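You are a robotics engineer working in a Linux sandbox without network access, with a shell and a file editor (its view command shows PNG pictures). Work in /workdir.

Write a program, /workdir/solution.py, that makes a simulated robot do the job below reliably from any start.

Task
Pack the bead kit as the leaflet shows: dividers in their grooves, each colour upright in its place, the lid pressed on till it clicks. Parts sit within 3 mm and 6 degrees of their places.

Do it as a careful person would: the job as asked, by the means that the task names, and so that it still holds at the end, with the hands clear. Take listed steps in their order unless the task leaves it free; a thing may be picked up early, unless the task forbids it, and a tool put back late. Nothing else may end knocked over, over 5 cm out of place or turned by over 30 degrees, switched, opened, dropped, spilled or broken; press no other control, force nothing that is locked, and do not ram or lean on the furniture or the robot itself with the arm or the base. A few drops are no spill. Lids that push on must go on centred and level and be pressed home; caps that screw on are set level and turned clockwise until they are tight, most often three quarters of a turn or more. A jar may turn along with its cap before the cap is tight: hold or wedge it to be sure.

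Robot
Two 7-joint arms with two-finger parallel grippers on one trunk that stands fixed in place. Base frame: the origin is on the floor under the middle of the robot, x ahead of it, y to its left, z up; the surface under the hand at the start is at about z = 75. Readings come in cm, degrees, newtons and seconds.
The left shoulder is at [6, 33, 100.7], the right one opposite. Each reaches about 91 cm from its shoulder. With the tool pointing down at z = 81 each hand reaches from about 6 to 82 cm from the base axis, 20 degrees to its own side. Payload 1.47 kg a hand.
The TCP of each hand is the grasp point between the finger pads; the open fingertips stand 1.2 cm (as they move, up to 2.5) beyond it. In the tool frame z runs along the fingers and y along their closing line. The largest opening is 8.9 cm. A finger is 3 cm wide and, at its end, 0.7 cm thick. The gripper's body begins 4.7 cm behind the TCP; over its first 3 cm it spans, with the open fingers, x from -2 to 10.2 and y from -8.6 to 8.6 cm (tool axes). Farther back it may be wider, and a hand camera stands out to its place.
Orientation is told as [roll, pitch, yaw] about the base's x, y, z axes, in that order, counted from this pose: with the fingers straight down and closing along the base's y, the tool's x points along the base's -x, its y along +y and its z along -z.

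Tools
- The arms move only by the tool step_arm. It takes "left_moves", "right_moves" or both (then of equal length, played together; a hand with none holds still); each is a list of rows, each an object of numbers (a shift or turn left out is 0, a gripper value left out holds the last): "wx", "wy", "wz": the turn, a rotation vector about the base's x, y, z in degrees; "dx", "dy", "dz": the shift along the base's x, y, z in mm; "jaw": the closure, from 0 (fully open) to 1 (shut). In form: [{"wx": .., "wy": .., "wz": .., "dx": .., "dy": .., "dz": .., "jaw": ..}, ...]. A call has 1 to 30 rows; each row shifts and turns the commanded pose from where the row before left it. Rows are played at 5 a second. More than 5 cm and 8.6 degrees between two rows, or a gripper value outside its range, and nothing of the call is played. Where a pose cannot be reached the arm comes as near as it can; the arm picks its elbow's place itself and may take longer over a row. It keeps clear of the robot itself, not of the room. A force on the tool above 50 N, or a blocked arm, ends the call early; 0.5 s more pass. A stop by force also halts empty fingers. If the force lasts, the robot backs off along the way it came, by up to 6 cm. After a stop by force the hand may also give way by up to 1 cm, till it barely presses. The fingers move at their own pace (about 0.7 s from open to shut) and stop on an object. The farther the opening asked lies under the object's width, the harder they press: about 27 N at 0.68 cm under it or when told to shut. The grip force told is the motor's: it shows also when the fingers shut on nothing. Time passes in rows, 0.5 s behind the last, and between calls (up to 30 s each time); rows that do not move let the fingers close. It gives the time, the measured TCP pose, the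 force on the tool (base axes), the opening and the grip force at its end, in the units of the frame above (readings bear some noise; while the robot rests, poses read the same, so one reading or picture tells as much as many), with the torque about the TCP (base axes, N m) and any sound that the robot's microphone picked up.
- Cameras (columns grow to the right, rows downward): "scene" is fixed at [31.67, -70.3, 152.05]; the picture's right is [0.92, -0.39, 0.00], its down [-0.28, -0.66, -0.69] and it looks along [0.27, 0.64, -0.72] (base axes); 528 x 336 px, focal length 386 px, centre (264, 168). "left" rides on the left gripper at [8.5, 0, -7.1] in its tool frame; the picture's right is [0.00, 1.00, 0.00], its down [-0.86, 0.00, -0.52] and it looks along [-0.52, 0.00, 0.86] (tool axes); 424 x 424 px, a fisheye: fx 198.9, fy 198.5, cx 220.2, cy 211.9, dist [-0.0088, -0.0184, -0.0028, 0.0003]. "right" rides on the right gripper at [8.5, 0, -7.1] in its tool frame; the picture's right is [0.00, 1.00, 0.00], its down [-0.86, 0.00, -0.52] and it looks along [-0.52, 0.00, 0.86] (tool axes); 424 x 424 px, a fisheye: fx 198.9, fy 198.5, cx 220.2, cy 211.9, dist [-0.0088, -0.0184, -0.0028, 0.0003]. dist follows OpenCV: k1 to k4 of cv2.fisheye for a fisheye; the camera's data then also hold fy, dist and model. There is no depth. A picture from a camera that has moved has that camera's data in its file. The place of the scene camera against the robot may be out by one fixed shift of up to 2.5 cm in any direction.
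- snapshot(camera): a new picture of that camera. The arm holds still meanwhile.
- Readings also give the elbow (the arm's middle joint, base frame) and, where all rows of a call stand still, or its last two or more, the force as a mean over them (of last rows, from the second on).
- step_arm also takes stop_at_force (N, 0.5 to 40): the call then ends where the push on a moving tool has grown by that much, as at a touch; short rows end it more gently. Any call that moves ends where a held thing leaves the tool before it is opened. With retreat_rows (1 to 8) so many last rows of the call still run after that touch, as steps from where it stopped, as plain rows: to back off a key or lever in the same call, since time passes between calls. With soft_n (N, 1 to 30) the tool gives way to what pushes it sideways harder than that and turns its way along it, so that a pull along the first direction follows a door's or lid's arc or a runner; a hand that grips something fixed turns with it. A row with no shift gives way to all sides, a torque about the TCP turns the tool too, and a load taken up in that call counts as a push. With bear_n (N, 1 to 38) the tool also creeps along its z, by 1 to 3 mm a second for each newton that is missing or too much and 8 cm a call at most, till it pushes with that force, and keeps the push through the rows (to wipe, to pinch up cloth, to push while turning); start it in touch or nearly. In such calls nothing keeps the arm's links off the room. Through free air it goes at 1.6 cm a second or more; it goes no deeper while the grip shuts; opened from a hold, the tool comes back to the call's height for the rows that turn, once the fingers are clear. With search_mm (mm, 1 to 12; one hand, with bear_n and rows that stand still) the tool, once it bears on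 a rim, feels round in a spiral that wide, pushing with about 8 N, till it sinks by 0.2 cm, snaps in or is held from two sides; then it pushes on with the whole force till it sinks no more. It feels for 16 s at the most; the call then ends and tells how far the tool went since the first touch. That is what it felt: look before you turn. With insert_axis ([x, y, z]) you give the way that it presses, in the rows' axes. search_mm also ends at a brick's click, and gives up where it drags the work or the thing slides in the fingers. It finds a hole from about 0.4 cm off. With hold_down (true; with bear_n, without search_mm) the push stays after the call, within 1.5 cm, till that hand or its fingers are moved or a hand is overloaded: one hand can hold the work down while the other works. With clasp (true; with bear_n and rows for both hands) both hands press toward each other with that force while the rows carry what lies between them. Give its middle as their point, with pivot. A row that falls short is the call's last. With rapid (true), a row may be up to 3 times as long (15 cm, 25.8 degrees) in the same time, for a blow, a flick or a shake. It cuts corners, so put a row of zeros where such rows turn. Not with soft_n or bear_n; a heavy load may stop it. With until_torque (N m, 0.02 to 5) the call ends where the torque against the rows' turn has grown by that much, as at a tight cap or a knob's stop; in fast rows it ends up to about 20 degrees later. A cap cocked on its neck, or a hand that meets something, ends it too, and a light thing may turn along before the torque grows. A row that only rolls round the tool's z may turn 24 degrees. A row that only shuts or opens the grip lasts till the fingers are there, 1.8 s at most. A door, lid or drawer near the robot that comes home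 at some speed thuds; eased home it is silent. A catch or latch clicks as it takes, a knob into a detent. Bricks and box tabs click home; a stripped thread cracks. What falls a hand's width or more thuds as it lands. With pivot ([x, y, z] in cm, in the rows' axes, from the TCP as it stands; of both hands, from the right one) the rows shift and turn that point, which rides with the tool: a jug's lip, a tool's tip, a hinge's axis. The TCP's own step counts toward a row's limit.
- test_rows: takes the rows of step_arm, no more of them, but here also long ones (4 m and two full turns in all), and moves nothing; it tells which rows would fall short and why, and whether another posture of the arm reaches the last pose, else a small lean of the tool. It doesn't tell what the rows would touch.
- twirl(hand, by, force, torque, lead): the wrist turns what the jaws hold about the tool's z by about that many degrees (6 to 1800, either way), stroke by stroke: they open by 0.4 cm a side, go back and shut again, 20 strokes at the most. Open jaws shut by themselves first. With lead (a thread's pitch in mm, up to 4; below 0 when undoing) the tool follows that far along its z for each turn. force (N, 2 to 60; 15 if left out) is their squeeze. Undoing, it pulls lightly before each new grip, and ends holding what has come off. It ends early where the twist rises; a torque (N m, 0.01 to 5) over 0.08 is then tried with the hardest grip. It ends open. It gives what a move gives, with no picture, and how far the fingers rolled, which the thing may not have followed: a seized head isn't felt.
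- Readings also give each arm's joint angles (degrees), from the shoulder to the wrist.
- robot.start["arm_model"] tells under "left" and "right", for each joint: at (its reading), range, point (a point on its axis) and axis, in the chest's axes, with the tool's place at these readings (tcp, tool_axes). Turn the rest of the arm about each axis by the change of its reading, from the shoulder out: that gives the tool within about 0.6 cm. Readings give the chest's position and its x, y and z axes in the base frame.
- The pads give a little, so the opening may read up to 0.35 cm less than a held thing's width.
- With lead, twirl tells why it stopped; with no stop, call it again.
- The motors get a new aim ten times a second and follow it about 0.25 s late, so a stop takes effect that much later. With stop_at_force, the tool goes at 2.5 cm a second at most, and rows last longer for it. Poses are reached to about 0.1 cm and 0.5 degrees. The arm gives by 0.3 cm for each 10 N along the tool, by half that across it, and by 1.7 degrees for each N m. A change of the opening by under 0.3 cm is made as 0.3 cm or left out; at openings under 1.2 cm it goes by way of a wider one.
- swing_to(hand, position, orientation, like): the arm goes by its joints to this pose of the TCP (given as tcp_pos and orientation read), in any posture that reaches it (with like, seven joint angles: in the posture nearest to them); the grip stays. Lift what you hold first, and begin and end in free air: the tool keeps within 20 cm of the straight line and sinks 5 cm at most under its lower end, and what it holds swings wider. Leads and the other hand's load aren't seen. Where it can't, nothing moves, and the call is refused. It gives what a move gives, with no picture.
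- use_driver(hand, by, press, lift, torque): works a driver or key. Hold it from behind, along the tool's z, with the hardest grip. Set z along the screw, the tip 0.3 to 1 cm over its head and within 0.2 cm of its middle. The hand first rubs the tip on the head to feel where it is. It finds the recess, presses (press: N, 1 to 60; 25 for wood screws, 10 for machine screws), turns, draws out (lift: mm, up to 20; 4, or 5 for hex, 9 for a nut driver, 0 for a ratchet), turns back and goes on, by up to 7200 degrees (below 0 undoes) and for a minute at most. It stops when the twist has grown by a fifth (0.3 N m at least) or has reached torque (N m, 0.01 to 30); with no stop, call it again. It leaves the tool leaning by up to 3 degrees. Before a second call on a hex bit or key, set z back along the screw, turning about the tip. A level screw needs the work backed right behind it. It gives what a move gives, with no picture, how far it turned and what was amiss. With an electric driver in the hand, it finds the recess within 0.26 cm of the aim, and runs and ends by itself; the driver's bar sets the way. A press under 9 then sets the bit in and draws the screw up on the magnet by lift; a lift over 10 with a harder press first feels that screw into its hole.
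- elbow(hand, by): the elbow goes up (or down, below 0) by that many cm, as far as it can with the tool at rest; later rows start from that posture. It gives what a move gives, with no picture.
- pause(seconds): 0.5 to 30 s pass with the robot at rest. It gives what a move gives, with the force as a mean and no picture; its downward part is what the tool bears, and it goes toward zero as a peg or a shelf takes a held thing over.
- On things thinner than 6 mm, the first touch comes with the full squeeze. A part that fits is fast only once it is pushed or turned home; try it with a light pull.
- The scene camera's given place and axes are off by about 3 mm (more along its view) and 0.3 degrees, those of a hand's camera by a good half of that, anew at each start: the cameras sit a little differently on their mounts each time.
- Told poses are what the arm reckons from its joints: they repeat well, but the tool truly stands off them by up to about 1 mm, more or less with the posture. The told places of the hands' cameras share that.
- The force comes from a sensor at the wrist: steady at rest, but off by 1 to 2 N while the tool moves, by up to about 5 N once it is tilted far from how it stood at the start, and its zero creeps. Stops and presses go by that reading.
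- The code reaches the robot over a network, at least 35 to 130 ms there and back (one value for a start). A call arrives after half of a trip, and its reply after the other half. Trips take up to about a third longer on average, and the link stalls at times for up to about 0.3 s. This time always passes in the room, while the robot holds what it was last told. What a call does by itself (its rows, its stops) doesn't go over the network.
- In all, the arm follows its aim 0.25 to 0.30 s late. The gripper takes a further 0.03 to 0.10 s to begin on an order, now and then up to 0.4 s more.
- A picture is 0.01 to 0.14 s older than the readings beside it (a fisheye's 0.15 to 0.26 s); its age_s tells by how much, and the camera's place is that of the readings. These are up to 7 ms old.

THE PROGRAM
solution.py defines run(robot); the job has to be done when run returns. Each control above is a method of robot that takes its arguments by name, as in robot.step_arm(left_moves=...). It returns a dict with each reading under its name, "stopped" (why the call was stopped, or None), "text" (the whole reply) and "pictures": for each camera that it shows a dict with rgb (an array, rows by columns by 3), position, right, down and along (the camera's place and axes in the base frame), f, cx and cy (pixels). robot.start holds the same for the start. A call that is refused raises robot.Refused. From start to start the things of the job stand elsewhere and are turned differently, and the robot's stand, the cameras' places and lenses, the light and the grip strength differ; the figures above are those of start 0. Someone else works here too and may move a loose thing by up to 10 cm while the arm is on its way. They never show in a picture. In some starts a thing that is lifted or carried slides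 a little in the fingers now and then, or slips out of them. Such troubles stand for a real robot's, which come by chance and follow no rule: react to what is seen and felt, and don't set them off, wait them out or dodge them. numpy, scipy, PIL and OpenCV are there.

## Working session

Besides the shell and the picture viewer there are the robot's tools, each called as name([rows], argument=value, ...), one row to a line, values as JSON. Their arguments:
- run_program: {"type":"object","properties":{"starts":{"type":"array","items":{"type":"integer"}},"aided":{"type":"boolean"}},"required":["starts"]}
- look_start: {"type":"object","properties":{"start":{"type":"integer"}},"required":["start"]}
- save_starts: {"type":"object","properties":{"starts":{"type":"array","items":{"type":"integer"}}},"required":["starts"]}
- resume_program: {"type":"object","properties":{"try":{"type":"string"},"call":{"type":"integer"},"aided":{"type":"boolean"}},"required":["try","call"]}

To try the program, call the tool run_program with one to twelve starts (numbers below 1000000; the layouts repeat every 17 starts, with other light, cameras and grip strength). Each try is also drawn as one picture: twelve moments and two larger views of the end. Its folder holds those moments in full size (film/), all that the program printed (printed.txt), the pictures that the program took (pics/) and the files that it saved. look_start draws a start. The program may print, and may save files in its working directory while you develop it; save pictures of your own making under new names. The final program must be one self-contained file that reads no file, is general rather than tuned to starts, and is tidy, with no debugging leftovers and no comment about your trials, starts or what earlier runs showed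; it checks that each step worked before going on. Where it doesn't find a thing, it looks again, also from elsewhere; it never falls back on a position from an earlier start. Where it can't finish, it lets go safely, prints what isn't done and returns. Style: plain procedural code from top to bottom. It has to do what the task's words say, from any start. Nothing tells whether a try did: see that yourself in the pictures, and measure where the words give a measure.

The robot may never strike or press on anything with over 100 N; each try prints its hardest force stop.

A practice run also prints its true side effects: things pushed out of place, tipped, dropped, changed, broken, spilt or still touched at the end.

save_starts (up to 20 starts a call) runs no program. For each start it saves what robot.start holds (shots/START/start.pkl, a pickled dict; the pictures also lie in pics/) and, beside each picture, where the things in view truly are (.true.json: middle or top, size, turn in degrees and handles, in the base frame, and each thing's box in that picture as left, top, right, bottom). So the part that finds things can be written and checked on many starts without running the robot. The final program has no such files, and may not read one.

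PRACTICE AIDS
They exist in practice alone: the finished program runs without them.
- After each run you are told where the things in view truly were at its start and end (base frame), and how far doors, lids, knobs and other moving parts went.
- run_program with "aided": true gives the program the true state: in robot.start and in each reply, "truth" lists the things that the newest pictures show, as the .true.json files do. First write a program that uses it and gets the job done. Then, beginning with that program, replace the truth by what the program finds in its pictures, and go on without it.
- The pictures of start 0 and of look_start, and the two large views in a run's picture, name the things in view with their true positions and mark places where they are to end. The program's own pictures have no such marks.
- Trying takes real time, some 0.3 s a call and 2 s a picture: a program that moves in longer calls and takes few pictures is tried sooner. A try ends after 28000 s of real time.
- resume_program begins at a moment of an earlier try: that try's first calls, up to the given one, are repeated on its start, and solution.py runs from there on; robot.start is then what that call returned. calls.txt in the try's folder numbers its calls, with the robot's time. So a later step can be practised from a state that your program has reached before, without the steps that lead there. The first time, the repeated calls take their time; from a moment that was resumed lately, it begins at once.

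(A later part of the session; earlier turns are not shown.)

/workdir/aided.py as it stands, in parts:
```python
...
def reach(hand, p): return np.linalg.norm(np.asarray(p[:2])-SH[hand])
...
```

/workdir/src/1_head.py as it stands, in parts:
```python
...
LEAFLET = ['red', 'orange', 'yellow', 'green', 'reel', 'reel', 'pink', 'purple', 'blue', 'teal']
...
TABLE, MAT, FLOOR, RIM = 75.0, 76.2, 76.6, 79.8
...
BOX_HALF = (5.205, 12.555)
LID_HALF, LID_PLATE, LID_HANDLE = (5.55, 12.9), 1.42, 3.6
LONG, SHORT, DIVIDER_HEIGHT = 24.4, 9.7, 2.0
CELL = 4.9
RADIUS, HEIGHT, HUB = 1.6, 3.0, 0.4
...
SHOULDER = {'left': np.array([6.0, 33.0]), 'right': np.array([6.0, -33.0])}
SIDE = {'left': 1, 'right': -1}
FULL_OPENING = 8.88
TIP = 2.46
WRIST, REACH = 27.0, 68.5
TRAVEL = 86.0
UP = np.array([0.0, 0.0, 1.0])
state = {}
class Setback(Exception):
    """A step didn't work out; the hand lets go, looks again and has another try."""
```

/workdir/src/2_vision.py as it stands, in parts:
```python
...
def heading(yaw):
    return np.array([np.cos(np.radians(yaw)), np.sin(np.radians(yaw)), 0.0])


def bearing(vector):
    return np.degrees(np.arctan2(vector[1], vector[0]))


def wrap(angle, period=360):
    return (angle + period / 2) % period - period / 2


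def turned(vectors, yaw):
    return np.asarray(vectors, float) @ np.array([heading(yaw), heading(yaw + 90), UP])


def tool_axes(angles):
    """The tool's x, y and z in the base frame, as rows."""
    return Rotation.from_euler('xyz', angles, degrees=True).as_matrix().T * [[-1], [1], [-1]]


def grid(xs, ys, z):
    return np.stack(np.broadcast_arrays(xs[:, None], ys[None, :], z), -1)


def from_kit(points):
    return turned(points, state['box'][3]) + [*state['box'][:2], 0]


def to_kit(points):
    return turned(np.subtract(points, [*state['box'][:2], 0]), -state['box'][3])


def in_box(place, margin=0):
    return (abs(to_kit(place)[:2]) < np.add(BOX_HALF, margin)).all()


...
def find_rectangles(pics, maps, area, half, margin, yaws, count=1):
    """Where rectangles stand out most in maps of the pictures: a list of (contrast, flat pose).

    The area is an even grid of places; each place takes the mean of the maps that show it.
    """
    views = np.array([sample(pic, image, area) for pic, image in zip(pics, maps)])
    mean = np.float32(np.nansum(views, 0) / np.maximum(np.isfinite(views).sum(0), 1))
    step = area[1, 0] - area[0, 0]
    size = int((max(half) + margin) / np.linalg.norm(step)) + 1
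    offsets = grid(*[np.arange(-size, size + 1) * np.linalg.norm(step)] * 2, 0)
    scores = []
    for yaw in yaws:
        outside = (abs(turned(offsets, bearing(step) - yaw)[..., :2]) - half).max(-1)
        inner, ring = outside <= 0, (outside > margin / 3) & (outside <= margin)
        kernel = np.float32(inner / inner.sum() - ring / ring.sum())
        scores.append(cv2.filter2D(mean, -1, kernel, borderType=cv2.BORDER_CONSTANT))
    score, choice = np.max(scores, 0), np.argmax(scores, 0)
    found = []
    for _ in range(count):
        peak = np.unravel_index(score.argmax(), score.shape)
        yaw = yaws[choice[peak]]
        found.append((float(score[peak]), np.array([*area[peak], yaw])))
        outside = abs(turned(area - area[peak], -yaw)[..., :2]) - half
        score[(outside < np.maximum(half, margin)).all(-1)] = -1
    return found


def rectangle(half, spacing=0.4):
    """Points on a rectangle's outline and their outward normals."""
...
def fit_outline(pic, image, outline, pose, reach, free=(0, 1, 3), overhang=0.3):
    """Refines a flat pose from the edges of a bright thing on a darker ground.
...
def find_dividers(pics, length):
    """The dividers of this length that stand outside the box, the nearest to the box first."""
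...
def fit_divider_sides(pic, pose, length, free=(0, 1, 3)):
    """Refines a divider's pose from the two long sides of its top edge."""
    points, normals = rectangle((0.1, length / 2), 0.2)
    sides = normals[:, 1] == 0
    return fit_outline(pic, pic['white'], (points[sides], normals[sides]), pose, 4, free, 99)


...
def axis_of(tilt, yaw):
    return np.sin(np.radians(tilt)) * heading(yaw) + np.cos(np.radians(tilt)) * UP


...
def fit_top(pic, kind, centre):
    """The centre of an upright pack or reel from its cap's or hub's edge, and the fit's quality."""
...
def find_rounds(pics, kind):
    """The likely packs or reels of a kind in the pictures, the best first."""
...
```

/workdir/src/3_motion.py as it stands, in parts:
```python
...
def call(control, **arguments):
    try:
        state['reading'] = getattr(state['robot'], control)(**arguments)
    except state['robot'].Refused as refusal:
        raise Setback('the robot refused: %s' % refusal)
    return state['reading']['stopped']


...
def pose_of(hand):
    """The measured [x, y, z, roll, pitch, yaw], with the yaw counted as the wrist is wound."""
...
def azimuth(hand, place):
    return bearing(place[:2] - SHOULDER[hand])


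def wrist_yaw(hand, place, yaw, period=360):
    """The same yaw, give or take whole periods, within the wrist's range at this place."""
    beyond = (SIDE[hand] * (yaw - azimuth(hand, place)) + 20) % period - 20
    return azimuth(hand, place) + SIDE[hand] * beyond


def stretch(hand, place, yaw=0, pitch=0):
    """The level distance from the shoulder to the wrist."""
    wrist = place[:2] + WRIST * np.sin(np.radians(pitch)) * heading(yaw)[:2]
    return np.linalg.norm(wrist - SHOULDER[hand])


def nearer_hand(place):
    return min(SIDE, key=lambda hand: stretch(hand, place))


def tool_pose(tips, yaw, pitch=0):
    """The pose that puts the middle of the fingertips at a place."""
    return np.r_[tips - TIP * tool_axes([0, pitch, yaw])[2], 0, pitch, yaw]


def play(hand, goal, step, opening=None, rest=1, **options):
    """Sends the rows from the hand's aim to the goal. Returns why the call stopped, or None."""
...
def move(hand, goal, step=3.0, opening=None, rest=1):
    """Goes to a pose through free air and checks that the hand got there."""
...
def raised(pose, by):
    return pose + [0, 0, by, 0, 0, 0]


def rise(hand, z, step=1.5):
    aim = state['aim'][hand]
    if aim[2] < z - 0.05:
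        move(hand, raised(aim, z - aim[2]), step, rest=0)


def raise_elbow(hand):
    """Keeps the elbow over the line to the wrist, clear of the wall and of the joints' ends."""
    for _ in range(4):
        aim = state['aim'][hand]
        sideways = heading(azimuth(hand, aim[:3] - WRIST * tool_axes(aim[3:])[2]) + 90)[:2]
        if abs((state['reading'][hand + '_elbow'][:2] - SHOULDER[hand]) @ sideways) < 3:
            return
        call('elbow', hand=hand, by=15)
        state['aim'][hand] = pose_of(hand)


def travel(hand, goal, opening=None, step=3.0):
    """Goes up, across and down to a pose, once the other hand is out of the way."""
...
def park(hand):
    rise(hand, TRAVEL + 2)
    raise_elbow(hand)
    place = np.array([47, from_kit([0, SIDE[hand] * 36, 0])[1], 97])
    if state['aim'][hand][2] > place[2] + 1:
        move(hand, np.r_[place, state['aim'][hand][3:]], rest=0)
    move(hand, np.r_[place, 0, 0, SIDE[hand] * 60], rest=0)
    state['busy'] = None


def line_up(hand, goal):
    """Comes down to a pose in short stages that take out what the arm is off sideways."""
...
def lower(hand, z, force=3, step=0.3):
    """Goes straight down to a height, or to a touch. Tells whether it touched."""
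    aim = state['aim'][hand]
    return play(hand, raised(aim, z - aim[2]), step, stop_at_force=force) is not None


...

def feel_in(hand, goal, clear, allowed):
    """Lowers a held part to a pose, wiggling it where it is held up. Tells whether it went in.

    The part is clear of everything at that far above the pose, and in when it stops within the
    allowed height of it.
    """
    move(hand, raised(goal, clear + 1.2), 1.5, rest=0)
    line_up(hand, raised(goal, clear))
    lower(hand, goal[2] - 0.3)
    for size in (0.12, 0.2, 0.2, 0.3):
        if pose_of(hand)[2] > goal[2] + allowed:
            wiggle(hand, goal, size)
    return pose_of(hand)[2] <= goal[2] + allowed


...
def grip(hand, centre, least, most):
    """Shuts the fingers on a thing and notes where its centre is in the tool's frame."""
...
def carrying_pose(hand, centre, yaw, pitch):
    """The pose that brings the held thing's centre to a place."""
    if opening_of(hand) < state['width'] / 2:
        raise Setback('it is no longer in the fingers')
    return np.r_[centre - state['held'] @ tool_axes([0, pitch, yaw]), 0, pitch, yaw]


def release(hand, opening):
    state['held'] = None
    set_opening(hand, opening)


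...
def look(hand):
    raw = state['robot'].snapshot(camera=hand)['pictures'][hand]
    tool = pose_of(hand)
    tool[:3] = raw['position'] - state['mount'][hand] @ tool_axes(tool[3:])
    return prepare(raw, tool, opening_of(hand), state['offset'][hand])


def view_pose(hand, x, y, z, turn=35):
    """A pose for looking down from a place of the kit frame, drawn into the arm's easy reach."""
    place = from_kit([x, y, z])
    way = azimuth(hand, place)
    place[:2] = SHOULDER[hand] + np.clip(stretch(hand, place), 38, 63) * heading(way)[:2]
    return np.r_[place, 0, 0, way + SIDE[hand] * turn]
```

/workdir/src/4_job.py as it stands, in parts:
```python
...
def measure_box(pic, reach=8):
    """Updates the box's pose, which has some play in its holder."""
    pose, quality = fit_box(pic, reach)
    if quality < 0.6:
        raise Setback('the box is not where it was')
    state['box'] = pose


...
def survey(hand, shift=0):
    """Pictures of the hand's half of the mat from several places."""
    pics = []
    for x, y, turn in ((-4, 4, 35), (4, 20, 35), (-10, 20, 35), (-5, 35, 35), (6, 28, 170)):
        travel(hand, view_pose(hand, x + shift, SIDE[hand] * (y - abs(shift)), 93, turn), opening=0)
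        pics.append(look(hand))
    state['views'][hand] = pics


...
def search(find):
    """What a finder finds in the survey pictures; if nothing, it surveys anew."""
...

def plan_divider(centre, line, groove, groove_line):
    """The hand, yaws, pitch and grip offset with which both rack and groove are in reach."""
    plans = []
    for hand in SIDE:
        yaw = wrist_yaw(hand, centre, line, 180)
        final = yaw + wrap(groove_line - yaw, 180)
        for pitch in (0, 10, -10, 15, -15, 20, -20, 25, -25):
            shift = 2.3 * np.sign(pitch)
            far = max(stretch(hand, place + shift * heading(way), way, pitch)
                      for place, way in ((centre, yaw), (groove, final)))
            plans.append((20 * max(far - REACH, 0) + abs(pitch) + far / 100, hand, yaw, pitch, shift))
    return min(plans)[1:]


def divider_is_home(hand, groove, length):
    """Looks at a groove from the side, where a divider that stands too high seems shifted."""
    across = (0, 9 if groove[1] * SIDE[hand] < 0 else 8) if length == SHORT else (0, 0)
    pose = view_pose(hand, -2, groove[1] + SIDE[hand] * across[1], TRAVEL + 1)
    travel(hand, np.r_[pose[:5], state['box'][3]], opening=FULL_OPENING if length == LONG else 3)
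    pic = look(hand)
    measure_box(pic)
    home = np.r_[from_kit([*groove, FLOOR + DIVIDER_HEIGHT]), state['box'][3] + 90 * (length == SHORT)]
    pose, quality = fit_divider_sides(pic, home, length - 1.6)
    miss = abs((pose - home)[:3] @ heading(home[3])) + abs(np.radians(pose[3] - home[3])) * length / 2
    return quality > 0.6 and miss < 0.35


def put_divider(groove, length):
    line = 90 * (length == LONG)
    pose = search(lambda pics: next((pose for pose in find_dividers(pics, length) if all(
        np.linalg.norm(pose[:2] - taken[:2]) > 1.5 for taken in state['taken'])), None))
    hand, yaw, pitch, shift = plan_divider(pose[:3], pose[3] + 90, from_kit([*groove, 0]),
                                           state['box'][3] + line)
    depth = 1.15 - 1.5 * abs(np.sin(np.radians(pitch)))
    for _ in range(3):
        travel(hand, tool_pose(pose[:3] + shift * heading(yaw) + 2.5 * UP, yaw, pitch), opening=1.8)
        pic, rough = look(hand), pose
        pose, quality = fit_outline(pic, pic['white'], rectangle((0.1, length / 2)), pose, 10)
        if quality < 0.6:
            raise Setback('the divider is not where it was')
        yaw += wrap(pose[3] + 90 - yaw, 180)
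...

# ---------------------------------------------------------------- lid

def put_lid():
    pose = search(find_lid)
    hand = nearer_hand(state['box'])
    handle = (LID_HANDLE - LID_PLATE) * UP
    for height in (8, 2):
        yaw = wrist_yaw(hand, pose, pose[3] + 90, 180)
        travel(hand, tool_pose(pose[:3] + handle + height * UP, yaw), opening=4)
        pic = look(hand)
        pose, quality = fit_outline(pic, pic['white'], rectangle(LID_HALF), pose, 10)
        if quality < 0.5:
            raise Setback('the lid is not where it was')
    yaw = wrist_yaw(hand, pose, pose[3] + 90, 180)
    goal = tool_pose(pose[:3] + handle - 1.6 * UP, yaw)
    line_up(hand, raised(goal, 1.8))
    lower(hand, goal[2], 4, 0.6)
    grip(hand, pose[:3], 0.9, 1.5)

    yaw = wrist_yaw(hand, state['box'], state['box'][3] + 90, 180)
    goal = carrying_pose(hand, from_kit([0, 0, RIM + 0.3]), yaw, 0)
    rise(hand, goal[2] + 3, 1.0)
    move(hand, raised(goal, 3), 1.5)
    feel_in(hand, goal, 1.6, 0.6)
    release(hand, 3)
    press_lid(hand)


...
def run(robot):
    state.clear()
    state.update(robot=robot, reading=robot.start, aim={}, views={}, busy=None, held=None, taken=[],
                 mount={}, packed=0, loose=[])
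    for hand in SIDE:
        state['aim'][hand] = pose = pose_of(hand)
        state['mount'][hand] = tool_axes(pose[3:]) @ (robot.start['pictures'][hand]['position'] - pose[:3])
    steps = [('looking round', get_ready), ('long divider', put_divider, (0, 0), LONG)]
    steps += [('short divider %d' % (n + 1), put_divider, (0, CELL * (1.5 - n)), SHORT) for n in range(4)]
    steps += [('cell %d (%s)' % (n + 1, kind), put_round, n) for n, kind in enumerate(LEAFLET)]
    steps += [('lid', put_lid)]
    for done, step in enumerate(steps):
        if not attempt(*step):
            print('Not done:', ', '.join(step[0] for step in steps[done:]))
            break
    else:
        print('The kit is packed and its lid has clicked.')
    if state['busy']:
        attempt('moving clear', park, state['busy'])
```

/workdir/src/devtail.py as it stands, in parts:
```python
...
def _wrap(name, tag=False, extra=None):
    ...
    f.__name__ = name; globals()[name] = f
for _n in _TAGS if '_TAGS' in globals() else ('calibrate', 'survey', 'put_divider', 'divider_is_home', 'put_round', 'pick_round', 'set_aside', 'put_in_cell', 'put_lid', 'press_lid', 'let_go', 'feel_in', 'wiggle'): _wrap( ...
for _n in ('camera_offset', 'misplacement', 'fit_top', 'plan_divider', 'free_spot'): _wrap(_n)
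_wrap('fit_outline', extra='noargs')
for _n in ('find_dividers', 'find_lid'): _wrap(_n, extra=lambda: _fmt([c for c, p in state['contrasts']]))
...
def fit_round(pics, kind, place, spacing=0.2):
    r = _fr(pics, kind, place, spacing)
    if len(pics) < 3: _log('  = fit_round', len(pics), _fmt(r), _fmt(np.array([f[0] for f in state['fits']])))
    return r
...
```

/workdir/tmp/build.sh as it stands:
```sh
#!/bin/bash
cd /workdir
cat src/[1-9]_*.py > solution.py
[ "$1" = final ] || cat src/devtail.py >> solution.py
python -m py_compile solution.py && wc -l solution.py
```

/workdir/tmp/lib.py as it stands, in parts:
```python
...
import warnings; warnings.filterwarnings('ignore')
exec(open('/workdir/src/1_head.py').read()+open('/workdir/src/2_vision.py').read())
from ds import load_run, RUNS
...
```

View /workdir/tmp/a.png

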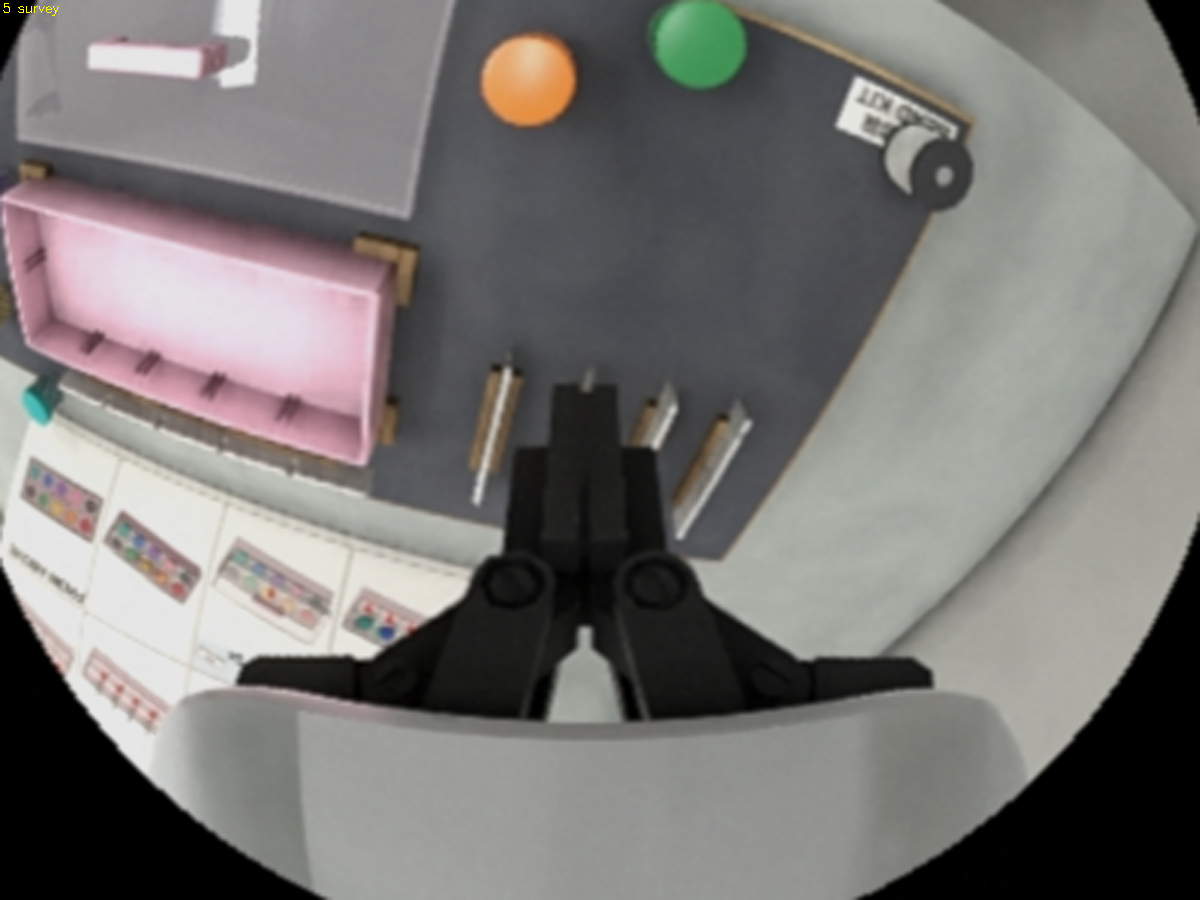

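```bash
cd /workdir; cp -r src src_v1; python - <<'E'
p='src/1_head.py'; s=open(p).read()
s=s.replace("WRIST, REACH = 27.0, 68.5\n","WRIST, REACH, CROSSING = 27.0, 69.0, 18.0\n")
s=s.replace("TIP = 2.46\n","TIP, FINGER = 2.46, 0.66\n")
open(p,'w').write(s)

p='src/2_vision.py'; s=open(p).read()
s=s.replace('''def in_box(place, margin=0):
    return (abs(to_kit(place)[:2]) < np.add(BOX_HALF, margin)).all()
''','''def outside(places, pose, half):
    """How far places lie outside a rectangle at a flat pose; below zero within it."""
    beyond = abs(turned(places - pose[:3], -pose[3])[..., :2]) - half
    return np.linalg.norm(np.maximum(beyond, 0), axis=-1) + np.minimum(beyond.max(-1), 0)


def in_box(place, margin=0):
    return outside(place, state['box'], BOX_HALF) < margin
''')
s=s.replace('''        outside = (abs(turned(offsets, bearing(step) - yaw)[..., :2]) - half).max(-1)
        inner, ring = outside <= 0, (outside > margin / 3) & (outside <= margin)''','''        beyond = (abs(turned(offsets, bearing(step) - yaw)[..., :2]) - half).max(-1)
        inner, ring = beyond <= 0, (beyond > margin / 3) & (beyond <= margin)''')
s=s.replace('''        outside = abs(turned(area - area[peak], -yaw)[..., :2]) - half
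        score[(outside < np.maximum(half, margin)).all(-1)] = -1''','''        beyond = abs(turned(area - area[peak], -yaw)[..., :2]) - half
        score[(beyond < np.maximum(half, margin)).all(-1)] = -1''')
open(p,'w').write(s)

p='src/3_motion.py'; s=open(p).read()
s=s.replace('''def nearer_hand(place):
    return min(SIDE, key=lambda hand: stretch(hand, place))
''','''def strain(hand, place, yaw=0, pitch=0, margin=0):
    """How far a place lies beyond the hand's reach, or within the other arm's room."""
    beyond = max(stretch(hand, place, yaw, pitch) - REACH, -SIDE[hand] * place[1] - CROSSING)
    return max(beyond + margin, 0)


def nearer_hand(place):
    return min(SIDE, key=lambda hand: stretch(hand, place))


def hand_for(*places):
    """The hand at work if it reaches all these places, else the one that reaches them best."""
    return min(SIDE, key=lambda hand: (max(strain(hand, place) for place in places),
                                       hand != state['busy']))
''')
s=s.replace('''    for _ in range(4):
        aim = state['aim'][hand]
        sideways = heading(azimuth(hand, aim[:3] - WRIST * tool_axes(aim[3:])[2]) + 90)[:2]
        if abs((state['reading'][hand + '_elbow'][:2] - SHOULDER[hand]) @ sideways) < 3:
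            return
        call('elbow', hand=hand, by=15)
        state['aim'][hand] = pose_of(hand)
''','''    aim, height = state['aim'][hand], 0
    sideways = heading(azimuth(hand, aim[:3] - WRIST * tool_axes(aim[3:])[2]) + 90)[:2]
    while True:
        elbow = state['reading'][hand + '_elbow']
        if abs((elbow[:2] - SHOULDER[hand]) @ sideways) < 4 or elbow[2] < height + 0.3:
            return
        call('elbow', hand=hand, by=15)
        state['aim'][hand], height = pose_of(hand), elbow[2]
''')
s=s.replace("place = np.array([47, from_kit([0, SIDE[hand] * 36, 0])[1], 97])","place = np.array([53, SIDE[hand] * 36, 97])")
open(p,'w').write(s)

p='src/4_job.py'; s=open(p).read()
a=s.index('def plan_divider'); b=s.index('# ---------------------------------------------------------------- lid')
new='''def plan_divider(centre, line, groove, groove_line):
    """The hand, yaw, pitch and grip offset with which both rack and groove are in reach."""
    plans = []
    for hand in SIDE:
        yaw = wrist_yaw(hand, centre, line, 180)
        final = yaw + wrap(groove_line - yaw, 180)
        for pitch in (0, 10, -10, 15, -15, 20, -20, 25, -25):
            shift = 2.3 * np.sign(pitch)
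            far = max(strain(hand, place + shift * heading(way), way, pitch, 0.5)
                      for place, way in ((centre, yaw), (groove, final)))
            plans.append((20 * far + abs(pitch) + stretch(hand, centre) / 100, hand, yaw, pitch, shift))
    return min(plans)[1:]


def pick_divider(pose, length, groove):
    """Looks at a standing divider from just above and grips it. Returns the hand."""
    hand, yaw, pitch, shift = plan_divider(pose[:3], pose[3] + 90, groove[:3], groove[3] + 90)
    for _ in range(3):
        travel(hand, tool_pose(pose[:3] + shift * heading(yaw) + 2.5 * UP, yaw, pitch), opening=1.8)
        pic, rough = look(hand), pose
        pose, quality = fit_outline(pic, pic['white'], rectangle((0.1, length / 2)), pose, 10)
        if quality < 0.6:
            raise Setback('the divider is not where it was')
        yaw += wrap(pose[3] + 90 - yaw, 180)
        if np.linalg.norm(pose[:2] - rough[:2]) < 0.5:
            break
    depth = 1.15 - 1.5 * abs(np.sin(np.radians(pitch)))
    goal = tool_pose(pose[:3] + shift * heading(yaw) - depth * UP, yaw, pitch)
    line_up(hand, raised(goal, 1.5))
    lower(hand, goal[2], 4, 0.6)
    grip(hand, pose[:3], 0.1, 0.5)
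    return hand


def groove_of(index):
    """The flat pose of a divider's top edge when it is home; the long divider has index 0."""
    along, turn = (CELL * (2.5 - index), 90) if index else (0, 0)
    return np.r_[from_kit([0, along, FLOOR + DIVIDER_HEIGHT]), state['box'][3] + turn]


def insert_divider(hand, index):
    _, _, _, _, pitch, yaw = state['aim'][hand]
    for _ in range(4):
        yaw += wrap(groove_of(index)[3] + 90 - yaw, 180)
        hover = carrying_pose(hand, groove_of(index)[:3] + (RIM - FLOOR + 1.7) * UP, yaw, pitch)
        rise(hand, hover[2], 1.0)
        move(hand, hover, 2.0, rest=3)
        pic = look(hand)
        measure_box(pic)
        home = groove_of(index)[:3]
        if index:
            crossing, quality = fit_divider_sides(pic, np.r_[home, state['box'][3]], 7, (0,))
            home += np.clip(crossing[:3] - home, -0.2, 0.2) * 0.7 * (quality > 0.5)
        yaw += wrap(groove_of(index)[3] + 90 - yaw, 180)
        if feel_in(hand, carrying_pose(hand, home, yaw, pitch), RIM - FLOOR + 0.4, 1.5):
            release(hand, 1.5)
            return
    raise Setback('the divider does not go into its grooves')


def press_divider(index):
    """Presses lightly on both halves of a divider. Tells whether it is there, and down."""
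    groove = groove_of(index)
    ends = [groove[:3] + turned([0.3, along, 0], groove[3]) for along in (2.45, -2.45)]
    hand = hand_for(*ends)
    for end in ends:
        goal = tool_pose(end - 0.3 * UP, wrist_yaw(hand, groove, groove[3] + 90, 180))
        travel(hand, raised(goal, 4.3), opening=0)
        if not feel_in(hand, goal, 2.4, 0.55):
            raise Setback('the divider stands too high')
        if pose_of(hand)[2] < goal[2]:
            return False
    return True


def put_divider(index):
    if state['stale'] and press_divider(index):
        return
    length = SHORT if index else LONG
    pose = search(lambda pics: next((pose for pose in find_dividers(pics, length) if all(
        np.linalg.norm(pose[:2] - taken[:2]) > 1.5 for taken in state['taken'])), None))
    insert_divider(pick_divider(pose, length, groove_of(index)), index)
    state['taken'].append(pose)
    if not press_divider(index):
        raise Setback('the divider is not in its grooves')


# ---------------------------------------------------------------- packs and reels

def cell_of(index):
    return from_kit([CELL * (0.5 - index // 5), CELL * (2 - index % 5), FLOOR + HEIGHT / 2])


def note_rounds(pics):
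    """Notes the packs and reels that are still to be packed, leaving out false finds."""
    wanted = [kind for index, kind in enumerate(LEAFLET) if index not in state['packed']]
    known = [cell_of(index) for index in state['packed']]
    state['loose'] = []
    for kind in dict.fromkeys(wanted):
        for thing in find_rounds(pics, kind):
            if (kind in wanted and thing['quality'] > 0.45
                    and all(np.linalg.norm(thing['centre'] - place) > 2.4 for place in known)):
                state['loose'].append(thing)
                known.append(thing['centre'])
                wanted.remove(kind)


def choose_round(index, pics=None):
    """The loose thing for a cell; of two reels, the one on the cell's side."""
    if pics is not None:
        note_rounds(pics)
    side = np.sign(to_kit(cell_of(index))[1])
    things = [thing for thing in state['loose'] if thing['kind'] == LEAFLET[index]]
    return max(things, default=None, key=lambda thing: (
        min(thing['quality'], 0.8) + 0.1 * side * np.sign(to_kit(thing['centre'])[1])))


def clearance(places, thing=None):
    """How far each place is from whatever stands as high as it, leaving out one thing."""
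    gaps = [(abs(outside(places, state['box'], BOX_HALF) + 0.11) - 0.11, RIM)]
    gaps += [(outside(places, pose, (0.7, length / 2)), MAT + 1) for pose, length in state['racks']]
    if state['lid'] is not None:
        gaps += [(outside(places, state['lid'], LID_HALF), MAT + LID_PLATE),
                 (outside(places, state['lid'], (0.6, 3.3)), MAT + LID_HANDLE)]
    centres = [cell_of(index) for index in state['packed']]
    centres += [other['centre'] for other in state['loose'] if other is not thing]
    gaps += [(np.linalg.norm((places - centre)[..., :2], axis=-1) - RADIUS, centre[2] + RADIUS)
             for centre in centres]
    return np.min([np.where(places[..., 2] < top + 0.2, gap, 99) for gap, top in gaps], 0)


def free_spot(hand, thing, hands):
    """A clear place on the hand's half of the mat that these hands all reach."""
    spots = grid(np.arange(-16, 8.0), SIDE[hand] * np.arange(16, 29.0), MAT).reshape(-1, 3)
    places = from_kit(spots)
    strains = [max(36 - stretch(hand, place), 0) + sum(strain(one, place, margin=2) for one in hands)
               for place in places]
    score = np.minimum(clearance(places, thing), 5.5) - strains - 0.03 * abs(spots[:, 1])
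    return places[score.argmax()]


def plan_fingers(thing, tips, yaw):
    """Finds room for a finger on each side. Returns the room, the tips' middle and the opening."""
    gaps = np.arange(0.05, 0.75, 0.05)
    rooms, faces = [], []
    for side in (1, -1):
        fingers = grid(np.linspace(-1.5, 1.5, 5), side * (RADIUS + gaps + FINGER / 2), 0)
        room = clearance(tips + turned(fingers, yaw), thing).min(0) - FINGER / 2
        best = np.minimum(room, gaps).argmax()
        rooms.append(min(room[best], gaps[best]))
        faces.append(RADIUS + gaps[best])
    return min(rooms), tips + (faces[0] - faces[1]) / 2 * heading(yaw + 90), sum(faces)


def plan_grasp(hand, thing):
    """The pose in which to grip a pack or reel, the opening, and the room for the fingers."""
    centre, tilt = thing['centre'], thing['tilt']
    if tilt >= 90 and thing.get('laid'):
        yaw = thing['yaw'] + 180 if tilt == 90 else state['box'][3] + 90 * SIDE[hand]
        tips = centre + 0.4 * axis_of(tilt, thing['yaw']) + 0.5 * tool_axes([0, -25, yaw])[2]
        return tool_pose(tips, wrist_yaw(hand, centre, yaw), -25), 4.6, 0.7
    tips = centre - {0: -0.6, 28: 0.0, 180: -0.6}.get(tilt, 0.8) * UP
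    if in_box(centre):
        tips[2] = max(tips[2], FLOOR + DIVIDER_HEIGHT + 0.1)
        first, step = thing['yaw'] if tilt > 45 and tilt != 180 else state['box'][3], 90
    else:
        first, step = (thing['yaw'], 180) if tilt % 180 else (0, 10)
    plans = []
    for yaw in wrist_yaw(hand, centre, first + np.arange(0, 360, step)):
        room, middle, opening = plan_fingers(thing, tips, yaw)
        camera = to_kit(centre - 10 * heading(yaw))[0]
        wound = SIDE[hand] * (yaw - azimuth(hand, centre))
        for pitch in (0, -10, 10, -20, 20):
            cost = (abs(pitch) / 30 - 2 * room - 10 * min(room, 0.1) + abs(wound - 35) / 300
                    + max(10 - wound, wound - 320, 0) / 30 + max(camera - 14, 0) / 3
                    + strain(hand, centre, yaw, pitch))
            plans.append((cost, tool_pose(middle, yaw, pitch), opening, room))
    return min(plans, key=lambda plan: plan[0])[1:]


def grasp_round(hand, thing):
    """Grips a thing; one that leaves no room for a finger is first drawn toward a cell's middle."""
    goal, opening, room = plan_grasp(hand, thing)
    if room < 0.04 and in_box(thing['centre']):
        top = thing['centre'] + RADIUS * UP
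        cell = min(map(cell_of, range(len(LEAFLET))), key=lambda cell: np.linalg.norm(cell - top))
        travel(hand, tool_pose(top + 1.5 * UP, goal[5]), opening=0)
        lower(hand, top[2] + TIP - 0.8, 2)
        way = np.r_[np.clip(cell - top, -1, 1)[:2], np.zeros(4)]
        play(hand, state['aim'][hand] + way, 0.15, rest=2, bear_n=2)
        rise(hand, TRAVEL)
        return False
    travel(hand, raised(goal, 3.8), opening)
    if not feel_in(hand, goal, 2.6 if thing['tilt'] else 1.3, 0.55, 0):
        raise Setback('the fingers are held up')
    grip(hand, thing['centre'], 2.5, 3.7)
    return True


def pick_round(hand, thing):
    """Looks at a thing from the side and from just above, updates its pose, and grips it."""
    for _ in range(5):
        goal = plan_grasp(hand, thing)[0]
        above = goal.copy()
        above[:3] -= 4.2 * tool_axes(goal[3:])[2]
        easy = from_kit([-6, SIDE[hand] * 14, 0])
        aside = min((thing['centre'] + side * 12 * heading(goal[5] + 90) for side in (1, -1)),
                    key=lambda place: np.linalg.norm((place - easy)[:2]))
        aside = view_pose(hand, *to_kit(aside)[:2], max(TRAVEL, above[2]))
        travel(hand, np.r_[aside[:5], goal[5]], opening=4.6)
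        pics = [look(hand)]
        travel(hand, above)
        pics.append(look(hand))
        seen = fit_round(pics, thing['kind'], thing['centre'])
        latest = fit_round(pics[1:], thing['kind'], seen['centre'], 0.4)
        if min(seen['quality'], latest['quality']) < 0.45:
            raise Setback('it is not where it was')
        thing.update(seen)
        change = plan_grasp(hand, thing)[0] - goal
        if np.linalg.norm(change[:3]) < 1.2 and grasp_round(hand, thing):
            rise(hand, max(TRAVEL - 1, goal[2] + 1.5))
            return
    raise Setback('it gives no hold')


def set_aside(hand, thing, hands):
    """Sets the held thing down on a free place: upright if it can, else ready to be stood up."""
    _, _, _, _, pitch, yaw = state['aim'][hand]
    place, outward = free_spot(hand, thing, hands), state['box'][3] + 90 * SIDE[hand]
    lean = thing['tilt'] * round(heading(thing['yaw']) @ heading(yaw))
    if thing.get('laid') and thing['tilt'] >= 90:
        place, yaw, pitch, tilt = thing['centre'], outward, 52, thing['tilt'] - 90
    elif thing['tilt'] >= 58:
        yaw, tilt = wrist_yaw(hand, place, yaw + outward + 180 - thing['yaw']), max(thing['tilt'], 90)
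    else:
        yaw = outward if lean else azimuth(hand, place) + 35 * SIDE[hand]
        pitch, tilt = np.clip(pitch - lean, -25, 50), 0
    centre = np.r_[place[:2], MAT + RADIUS]
    goal = carrying_pose(hand, centre, yaw, pitch)
    move(hand, raised(goal, max(TRAVEL - 1 - goal[2], 5)), 2.0, rest=0)
    move(hand, raised(goal, 1.8), 1.5, rest=0)
    lower(hand, goal[2] - 1.2)
    thing.update(centre=centre, tilt=tilt, yaw=outward + 180, laid=True)
    release(hand, 4.8)
    back = state['aim'][hand].copy()
    back[:3] += 2 * UP - 2 * tool_axes(back[3:])[2]
    move(hand, back, 1.0, rest=0)


def stand_in_cell(hand, index, yaw):
    goal = carrying_pose(hand, cell_of(index), yaw, 0)
    move(hand, raised(goal, 2.4), 1.5, rest=0)
    line_up(hand, raised(goal, 1.0))
    lower(hand, goal[2] - 0.3)
    release(hand, state['width'] + 0.38)
    rise(hand, TRAVEL - 1, 1.0)


def centre_in_cell(index, allowed):
    """Looks into a cell and moves its thing to the middle. Tells whether it stands there."""
    state['packed'].discard(index)
    hand = hand_for(cell_of(index))
    for _ in range(5):
        travel(hand, np.r_[cell_of(index)[:2], TRAVEL, 0, 0, state['box'][3]], opening=5.5)
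        pic = look(hand)
        measure_box(pic)
        centre, quality = fit_top(pic, LEAFLET[index], cell_of(index))
        miss = np.linalg.norm(centre - cell_of(index))
        if quality < 0.6 or miss > 1.4:
            return False
        if miss < allowed:
            state['packed'].add(index)
            return True
        if grasp_round(hand, {'centre': centre, 'tilt': 0}):
            stand_in_cell(hand, index, state['aim'][hand][5])
        allowed = min(allowed + 0.02, 0.24)
    raise Setback('it is off the middle of its cell')


def put_round(index):
    thing = None if state['stale'] else choose_round(index)
    if state['stale'] and centre_in_cell(index, 0.16):
        return
    thing = thing or search(lambda pics: choose_round(index, pics))
    for _ in range(6):
        hand = nearer_hand(thing['centre'])
        able = [one for one in SIDE if strain(one, cell_of(index)) + strain(one, thing['centre']) == 0]
        if thing['tilt'] == 0 and able and hand not in able:
            hand = able[0]
        pick_round(hand, thing)
        if thing['tilt'] == 0 and hand in able and abs(state['aim'][hand][4]) < 1:
            break
        set_aside(hand, thing, {hand, nearer_hand(cell_of(index))})
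    else:
        raise Setback('it will not stand up')
    hover = carrying_pose(hand, cell_of(index), state['box'][3], 0)
    move(hand, raised(hover, TRAVEL - 0.5 - hover[2]), 2.5, rest=3)
    measure_box(look(hand))
    stand_in_cell(hand, index, state['box'][3])
    state['loose'] = [other for other in state['loose'] if other is not thing]
    if not centre_in_cell(index, 0.16):
        raise Setback('it does not stand in its cell')


def check_round(index):
    """Makes sure that a packed thing has kept its place."""
    if state['stale']:
        put_round(index)
    elif not centre_in_cell(index, 0.22):
        raise Setback('it no longer stands in its cell')


'''
s=s[:a]+new+s[b:]
s=s.replace("    state['views'][hand] = pics\n","    state['views'][hand], state['taken'] = pics, []\n")
s=s.replace("mount={}, packed=0, loose=[])","mount={}, packed=set(), loose=[])")
s=s.replace('''    steps = [('looking round', get_ready), ('long divider', put_divider, (0, 0), LONG)]
    steps += [('short divider %d' % (n + 1), put_divider, (0, CELL * (1.5 - n)), SHORT) for n in range(4)]
    steps += [('cell %d (%s)' % (n + 1, kind), put_round, n) for n, kind in enumerate(LEAFLET)]
''','''    steps = [('looking round', get_ready), ('long divider', put_divider, 0)]
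    steps += [('short divider %d' % n, put_divider, n) for n in range(1, 5)]
    steps += [('cell %d (%s)' % (n + 1, kind), put_round, n) for n, kind in enumerate(LEAFLET)]
    steps += [('check of cell %d' % (n + 1), check_round, n) for n in (9, 4, 3, 8, 7, 2, 1, 6, 5, 0)]
''')
s=s.replace("feel_in(hand, goal, 1.6, 0.6)","feel_in(hand, goal, 1.6, 0.6)")
open(p,'w').write(s)

p='src/3_motion.py'; s=open(p).read()
s=s.replace("def feel_in(hand, goal, clear, allowed):","def feel_in(hand, goal, clear, allowed, beyond=0.3):")
s=s.replace('''    move(hand, raised(goal, clear + 1.2), 1.5, rest=0)
    line_up(hand, raised(goal, clear))
    lower(hand, goal[2] - 0.3)''','''    line_up(hand, raised(goal, clear))
    lower(hand, goal[2] - beyond)''')
open(p,'w').write(s)
p='src/devtail.py'; s=open(p).read()
s=s.replace("'divider_is_home', 'put_round', 'pick_round', 'set_aside', 'put_in_cell',","'press_divider', 'put_round', 'pick_round', 'grasp_round', 'set_aside', 'stand_in_cell', 'centre_in_cell',")
s=s.replace("('camera_offset', 'misplacement', 'fit_top', 'plan_divider', 'free_spot')","('camera_offset', 'fit_top', 'plan_divider', 'free_spot')")
s=s.replace("_wrap('fit_outline', extra='noargs')","_wrap('fit_outline', extra='noargs'); _wrap('plan_grasp', extra='noargs')")
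open(p,'w').write(s)
E
tmp/build.sh; grep -n "feel_in" src/*.py
```

```text
1252 solution.py
src/3_motion.py:170:def feel_in(hand, goal, clear, allowed, beyond=0.3):
src/4_job.py:143:        if feel_in(hand, carrying_pose(hand, home, yaw, pitch), RIM - FLOOR + 0.4, 1.5):
src/4_job.py:157:        if not feel_in(hand, goal, 2.4, 0.55):
src/4_job.py:282:    if not feel_in(hand, goal, 2.6 if thing['tilt'] else 1.3, 0.55, 0):
src/4_job.py:424:    feel_in(hand, goal, 1.6, 0.6)
src/devtail.py:49:for _n in _TAGS if '_TAGS' in globals() else ('calibrate', 'survey', 'put_divider', 'press_divider', 'put_round', 'pick_round', 'grasp_round', 'set_aside', 'stand_in_cell', 'centre_in_cell', 'put_lid', 'press_lid', 'let_go', 'feel_in', 'wiggle'): _wrap(_n, True)
```

```bash
cd /workdir; python - <<'E'
p='src/4_job.py'; s=open(p).read()
s=s.replace("    ends = [groove[:3] + turned([0.3, along, 0], groove[3]) for along in (2.45, -2.45)]\n",
"    span = (SHORT if index else LONG) / 2 - 2.4\n    ends = [groove[:3] + turned([0.3, along, 0], groove[3]) for along in (span, -span)]\n")
s=s.replace('''def clearance(places, thing=None):
    """How far each place is from whatever stands as high as it, leaving out one thing."""''','''def clearance(places, own):
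    """How far each place is from whatever stands as high as it, but for the thing at own."""''')
s=s.replace('''    centres += [other['centre'] for other in state['loose'] if other is not thing]
    gaps += [(np.linalg.norm((places - centre)[..., :2], axis=-1) - RADIUS, centre[2] + RADIUS)
             for centre in centres]''','''    centres += [thing['centre'] for thing in state['loose']]
    gaps += [(np.linalg.norm((places - centre)[..., :2], axis=-1) - RADIUS, centre[2] + RADIUS)
             for centre in centres if np.linalg.norm(centre - own) > 2]''')
s=s.replace("clearance(places, thing), 5.5)","clearance(places, thing['centre']), 5.5)")
s=s.replace("clearance(tips + turned(fingers, yaw), thing)","clearance(tips + turned(fingers, yaw), thing['centre'])")
s=s.replace("min(thing['quality'], 0.8) + 0.1 * side","min(thing['quality'], 0.8) + 0.15 * side")
open(p,'w').write(s)
E
cat src/1_head.py src/2_vision.py src/3_motion.py > solution.py; cat >> solution.py <<'E'
def run(robot):
    state.update(robot=robot, reading=robot.start, aim={}, views={}, busy=None, held=None)
    for hand in SIDE: state['aim'][hand] = pose_of(hand)
    for h in SIDE: park(h)
    for h in SIDE:
        for z, yaw in ((86, 0), (86, SIDE[h] * 90), (93, 0)):
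            travel(h, np.r_[60, 0, z, 0, 0, yaw]); out = []
            for r in (69, 70, 70.5, 71, 71.5, 72):
                g = np.r_[6 + (r * r - 33 * 33) ** .5, 0, z, 0, 0, yaw]
                play(h, g, 1.0, rest=2); out.append('%.2f' % np.linalg.norm(pose_of(h)[:3] - g[:3]))
                state['aim'][h] = pose_of(h)
            print(h, z, yaw, out, state['reading'][h + '_joint angles'])
E
```

```text
(no output)
```

run_program(starts=[12], aided=true)

```text
start 12: the program crashed; ended at 49 s after 32 calls; force stops 0; side effects: pressed on landing with the arm or base; picture: runs/016_start12/film.png
truly, at the start (base frame, cm): long divider middle [73.5, -10.0, 77.2], turned -90.0 degrees; short divider middle [67.0, 8.5, 77.2], turned 0.0 degrees; short divider middle [67.0, 12.5, 77.2], turned 0.0 degrees; short divider middle [67.0, 16.5, 77.2], turned 0.0 degrees; short divider middle [67.0, 20.5, 77.2], turned 0.0 degrees; pony bead pack middle [72.2, -44.0, 77.7], turned 55.0 degrees; pony bead pack middle [55.0, 10.8, 77.7], turned -100.0 degrees; pony bead pack middle [70.5, -28.5, 77.7], turned -90.0 degrees; pony bead pack middle [47.1, 18.8, 77.7], turned -84.0 degrees; elastic cord reel middle [53.6, -42.7, 77.7], turned -77.0 degrees; elastic cord reel middle [61.9, 25.6, 77.7], turned 124.0 degrees; pony bead pack middle [54.7, 25.1, 77.7], turned -98.0 degrees; pony bead pack middle [59.1, -26.7, 77.7], turned 162.0 degrees; pony bead pack middle [50.3, -32.6, 77.7], turned 39.0 degrees; pony bead pack middle [71.0, -37.2, 77.7], turned 101.0 degrees; bead kit lid middle [50.8, -10.0, 78.0], turned -90.0 degrees
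truly, at the end (base frame, cm): long divider middle [73.5, -10.0, 77.2], turned -90.0 degrees; short divider middle [67.0, 12.5, 77.2], turned 0.0 degrees; short divider middle [67.0, 16.5, 77.2], turned 0.0 degrees; short divider middle [67.0, 20.5, 77.2], turned 0.0 degrees; pony bead pack middle [72.2, -44.0, 77.7], turned 55.0 degrees; pony bead pack middle [55.0, 10.8, 77.7], turned -100.0 degrees; pony bead pack middle [70.5, -28.5, 77.7], turned -90.0 degrees; pony bead pack middle [47.1, 18.8, 77.7], turned -84.0 degrees; elastic cord reel middle [53.6, -42.7, 77.7], turned -77.0 degrees; elastic cord reel middle [61.9, 25.6, 77.7], turned 124.0 degrees; pony bead pack middle [54.7, 25.1, 77.7], turned -98.0 degrees; pony bead pack middle [59.1, -26.7, 77.7], turned 162.0 degrees; pony bead pack middle [50.3, -32.6, 77.7], turned 39.0 degrees; pony bead pack middle [71.0, -37.2, 77.7], turned 101.0 degrees; bead kit lid middle [50.8, -10.0, 78.0], turned -90.0 degrees; bead kit case middle [64.0, -10.0, 78.0], turned -90.0 degrees
left 86 0 ['1.77', '2.79', '3.37', '3.83', '4.27', '4.84'] [175.1, -78.9, -90.8, 60.1, -80.2, 94.4, -124.6]
left 86 90 ['1.60', '2.72', '3.18', '3.72', '4.20', '4.64'] [175.0, -78.9, -90.6, 59.9, -80.2, 94.2, -34.8]
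left 93 0 ['3.47', '4.49', '5.07', '5.53', '5.99', '6.42'] [175.8, -70.9, -91.3, 58.6, -73.2, 98.6, -124.4]
Traceback (most recent call last):
  File "solution.py", line 709, in run
    travel(h, np.r_[60, 0, z, 0, 0, yaw]); out = []
    ~~~~~~^^^^^^^^^^^^^^^^^^^^^^^^^^^^^^^
  File "solution.py", line 585, in travel
    park(state['busy'])
    ~~~~^^^^^^^^^^^^^^^
  File "solution.py", line 601, in park
    move(hand, np.r_[place, 0, 0, SIDE[hand] * 60], rest=0)
    ~~~~^^^^^^^^^^^^^^^^^^^^^^^^^^^^^^^^^^^^^^^^^^^^^^^^^^^
  File "solution.py", line 551, in move
    raise Setback('the arm met something')
<run_path>.Setback: the arm met something
```

```bash
cd /workdir; cat src/1_head.py src/2_vision.py src/3_motion.py > solution.py; cat >> solution.py <<'E'
def show(h, tag):
    r = state['reading']
    print(tag, h[0], r[h+'_tcp_pos'], r[h+'_joint angles'], r[h+'_elbow'], r['stopped'] or '')
def run(robot):
    state.update(robot=robot, reading=robot.start, aim={}, views={}, busy=None, held=None)
    for hand in SIDE: state['aim'][hand] = pose_of(hand)
    for h in SIDE: park(h); show(h, 'park')
    h = 'left'
    travel(h, np.r_[60, 0, 86, 0, 0, 0]); show(h, 'at')
    for r in (65, 67, 68, 69, 70, 71):
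        g = np.r_[6 + (r * r - 33 * 33) ** .5, 0, 86, 0, 0, 0]
        t = robot.test_rows(left_moves=[dict(dx=float(10 * (g[0] - state['aim'][h][0])))])['text']
        play(h, g, 1.0, rest=2); show(h, str(r) + ' ' + t[:150])
        state['aim'][h] = pose_of(h)
        if abs(state['reading']['left_joint angles'][2]) > 60: break
E
```

```text
(no output)
```

run_program(starts=[12], aided=true)

```text
start 12: the program ran to its end; ended at 18 s after 9 calls; force stops 0; side effects: none; picture: runs/017_start12/film.png
truly, at the start (base frame, cm): long divider middle [73.5, -10.0, 77.2], turned -90.0 degrees; short divider middle [67.0, 8.5, 77.2], turned 0.0 degrees; short divider middle [67.0, 12.5, 77.2], turned 0.0 degrees; short divider middle [67.0, 16.5, 77.2], turned 0.0 degrees; short divider middle [67.0, 20.5, 77.2], turned 0.0 degrees; pony bead pack middle [72.2, -44.0, 77.7], turned 55.0 degrees; pony bead pack middle [55.0, 10.8, 77.7], turned -100.0 degrees; pony bead pack middle [70.5, -28.5, 77.7], turned -90.0 degrees; pony bead pack middle [47.1, 18.8, 77.7], turned -84.0 degrees; elastic cord reel middle [53.6, -42.7, 77.7], turned -77.0 degrees; elastic cord reel middle [61.9, 25.6, 77.7], turned 124.0 degrees; pony bead pack middle [54.7, 25.1, 77.7], turned -98.0 degrees; pony bead pack middle [59.1, -26.7, 77.7], turned 162.0 degrees; pony bead pack middle [50.3, -32.6, 77.7], turned 39.0 degrees; pony bead pack middle [71.0, -37.2, 77.7], turned 101.0 degrees; bead kit lid middle [50.8, -10.0, 78.0], turned -90.0 degrees
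truly, at the end (base frame, cm): long divider middle [73.5, -10.0, 77.2], turned -90.0 degrees; short divider middle [67.0, 12.5, 77.2], turned 0.0 degrees; short divider middle [67.0, 16.5, 77.2], turned 0.0 degrees; short divider middle [67.0, 20.5, 77.2], turned 0.0 degrees; pony bead pack middle [72.2, -44.0, 77.7], turned 55.0 degrees; pony bead pack middle [55.0, 10.8, 77.7], turned -100.0 degrees; pony bead pack middle [70.5, -28.5, 77.7], turned -90.0 degrees; pony bead pack middle [47.1, 18.8, 77.7], turned -84.0 degrees; elastic cord reel middle [53.6, -42.7, 77.7], turned -77.0 degrees; elastic cord reel middle [61.9, 25.6, 77.7], turned 124.0 degrees; pony bead pack middle [54.7, 25.1, 77.7], turned -98.0 degrees; pony bead pack middle [59.1, -26.7, 77.7], turned 162.0 degrees; pony bead pack middle [50.3, -32.6, 77.7], turned 39.0 degrees; pony bead pack middle [71.0, -37.2, 77.7], turned 101.0 degrees; bead kit lid middle [50.8, -10.0, 78.0], turned -90.0 degrees; bead kit case middle [64.0, -10.0, 78.0], turned -90.0 degrees
park l [52.98, 35.92, 97.03] [89.8, -7.8, -90.6, 116.0, -8.5, 64.2, -117.1] [11.21, 36.99, 129.71] 
park r [53.04, -35.96, 96.95] [94.3, -2.9, -96.8, 116.1, -3.3, 63.7, -121.0] [11.41, -34.71, 129.9] 
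at l [60.0, -0.06, 85.91] [174.0, -53.3, -122.0, 79.4, -45.5, 71.8, -124.9] [31.51, 31.2, 115.99] 
65 every row is in reach l [62.04, -0.07, 85.94] [175.2, -58.3, -119.2, 72.5, -49.8, 76.0, -125.9] [32.59, 30.61, 113.9]
```

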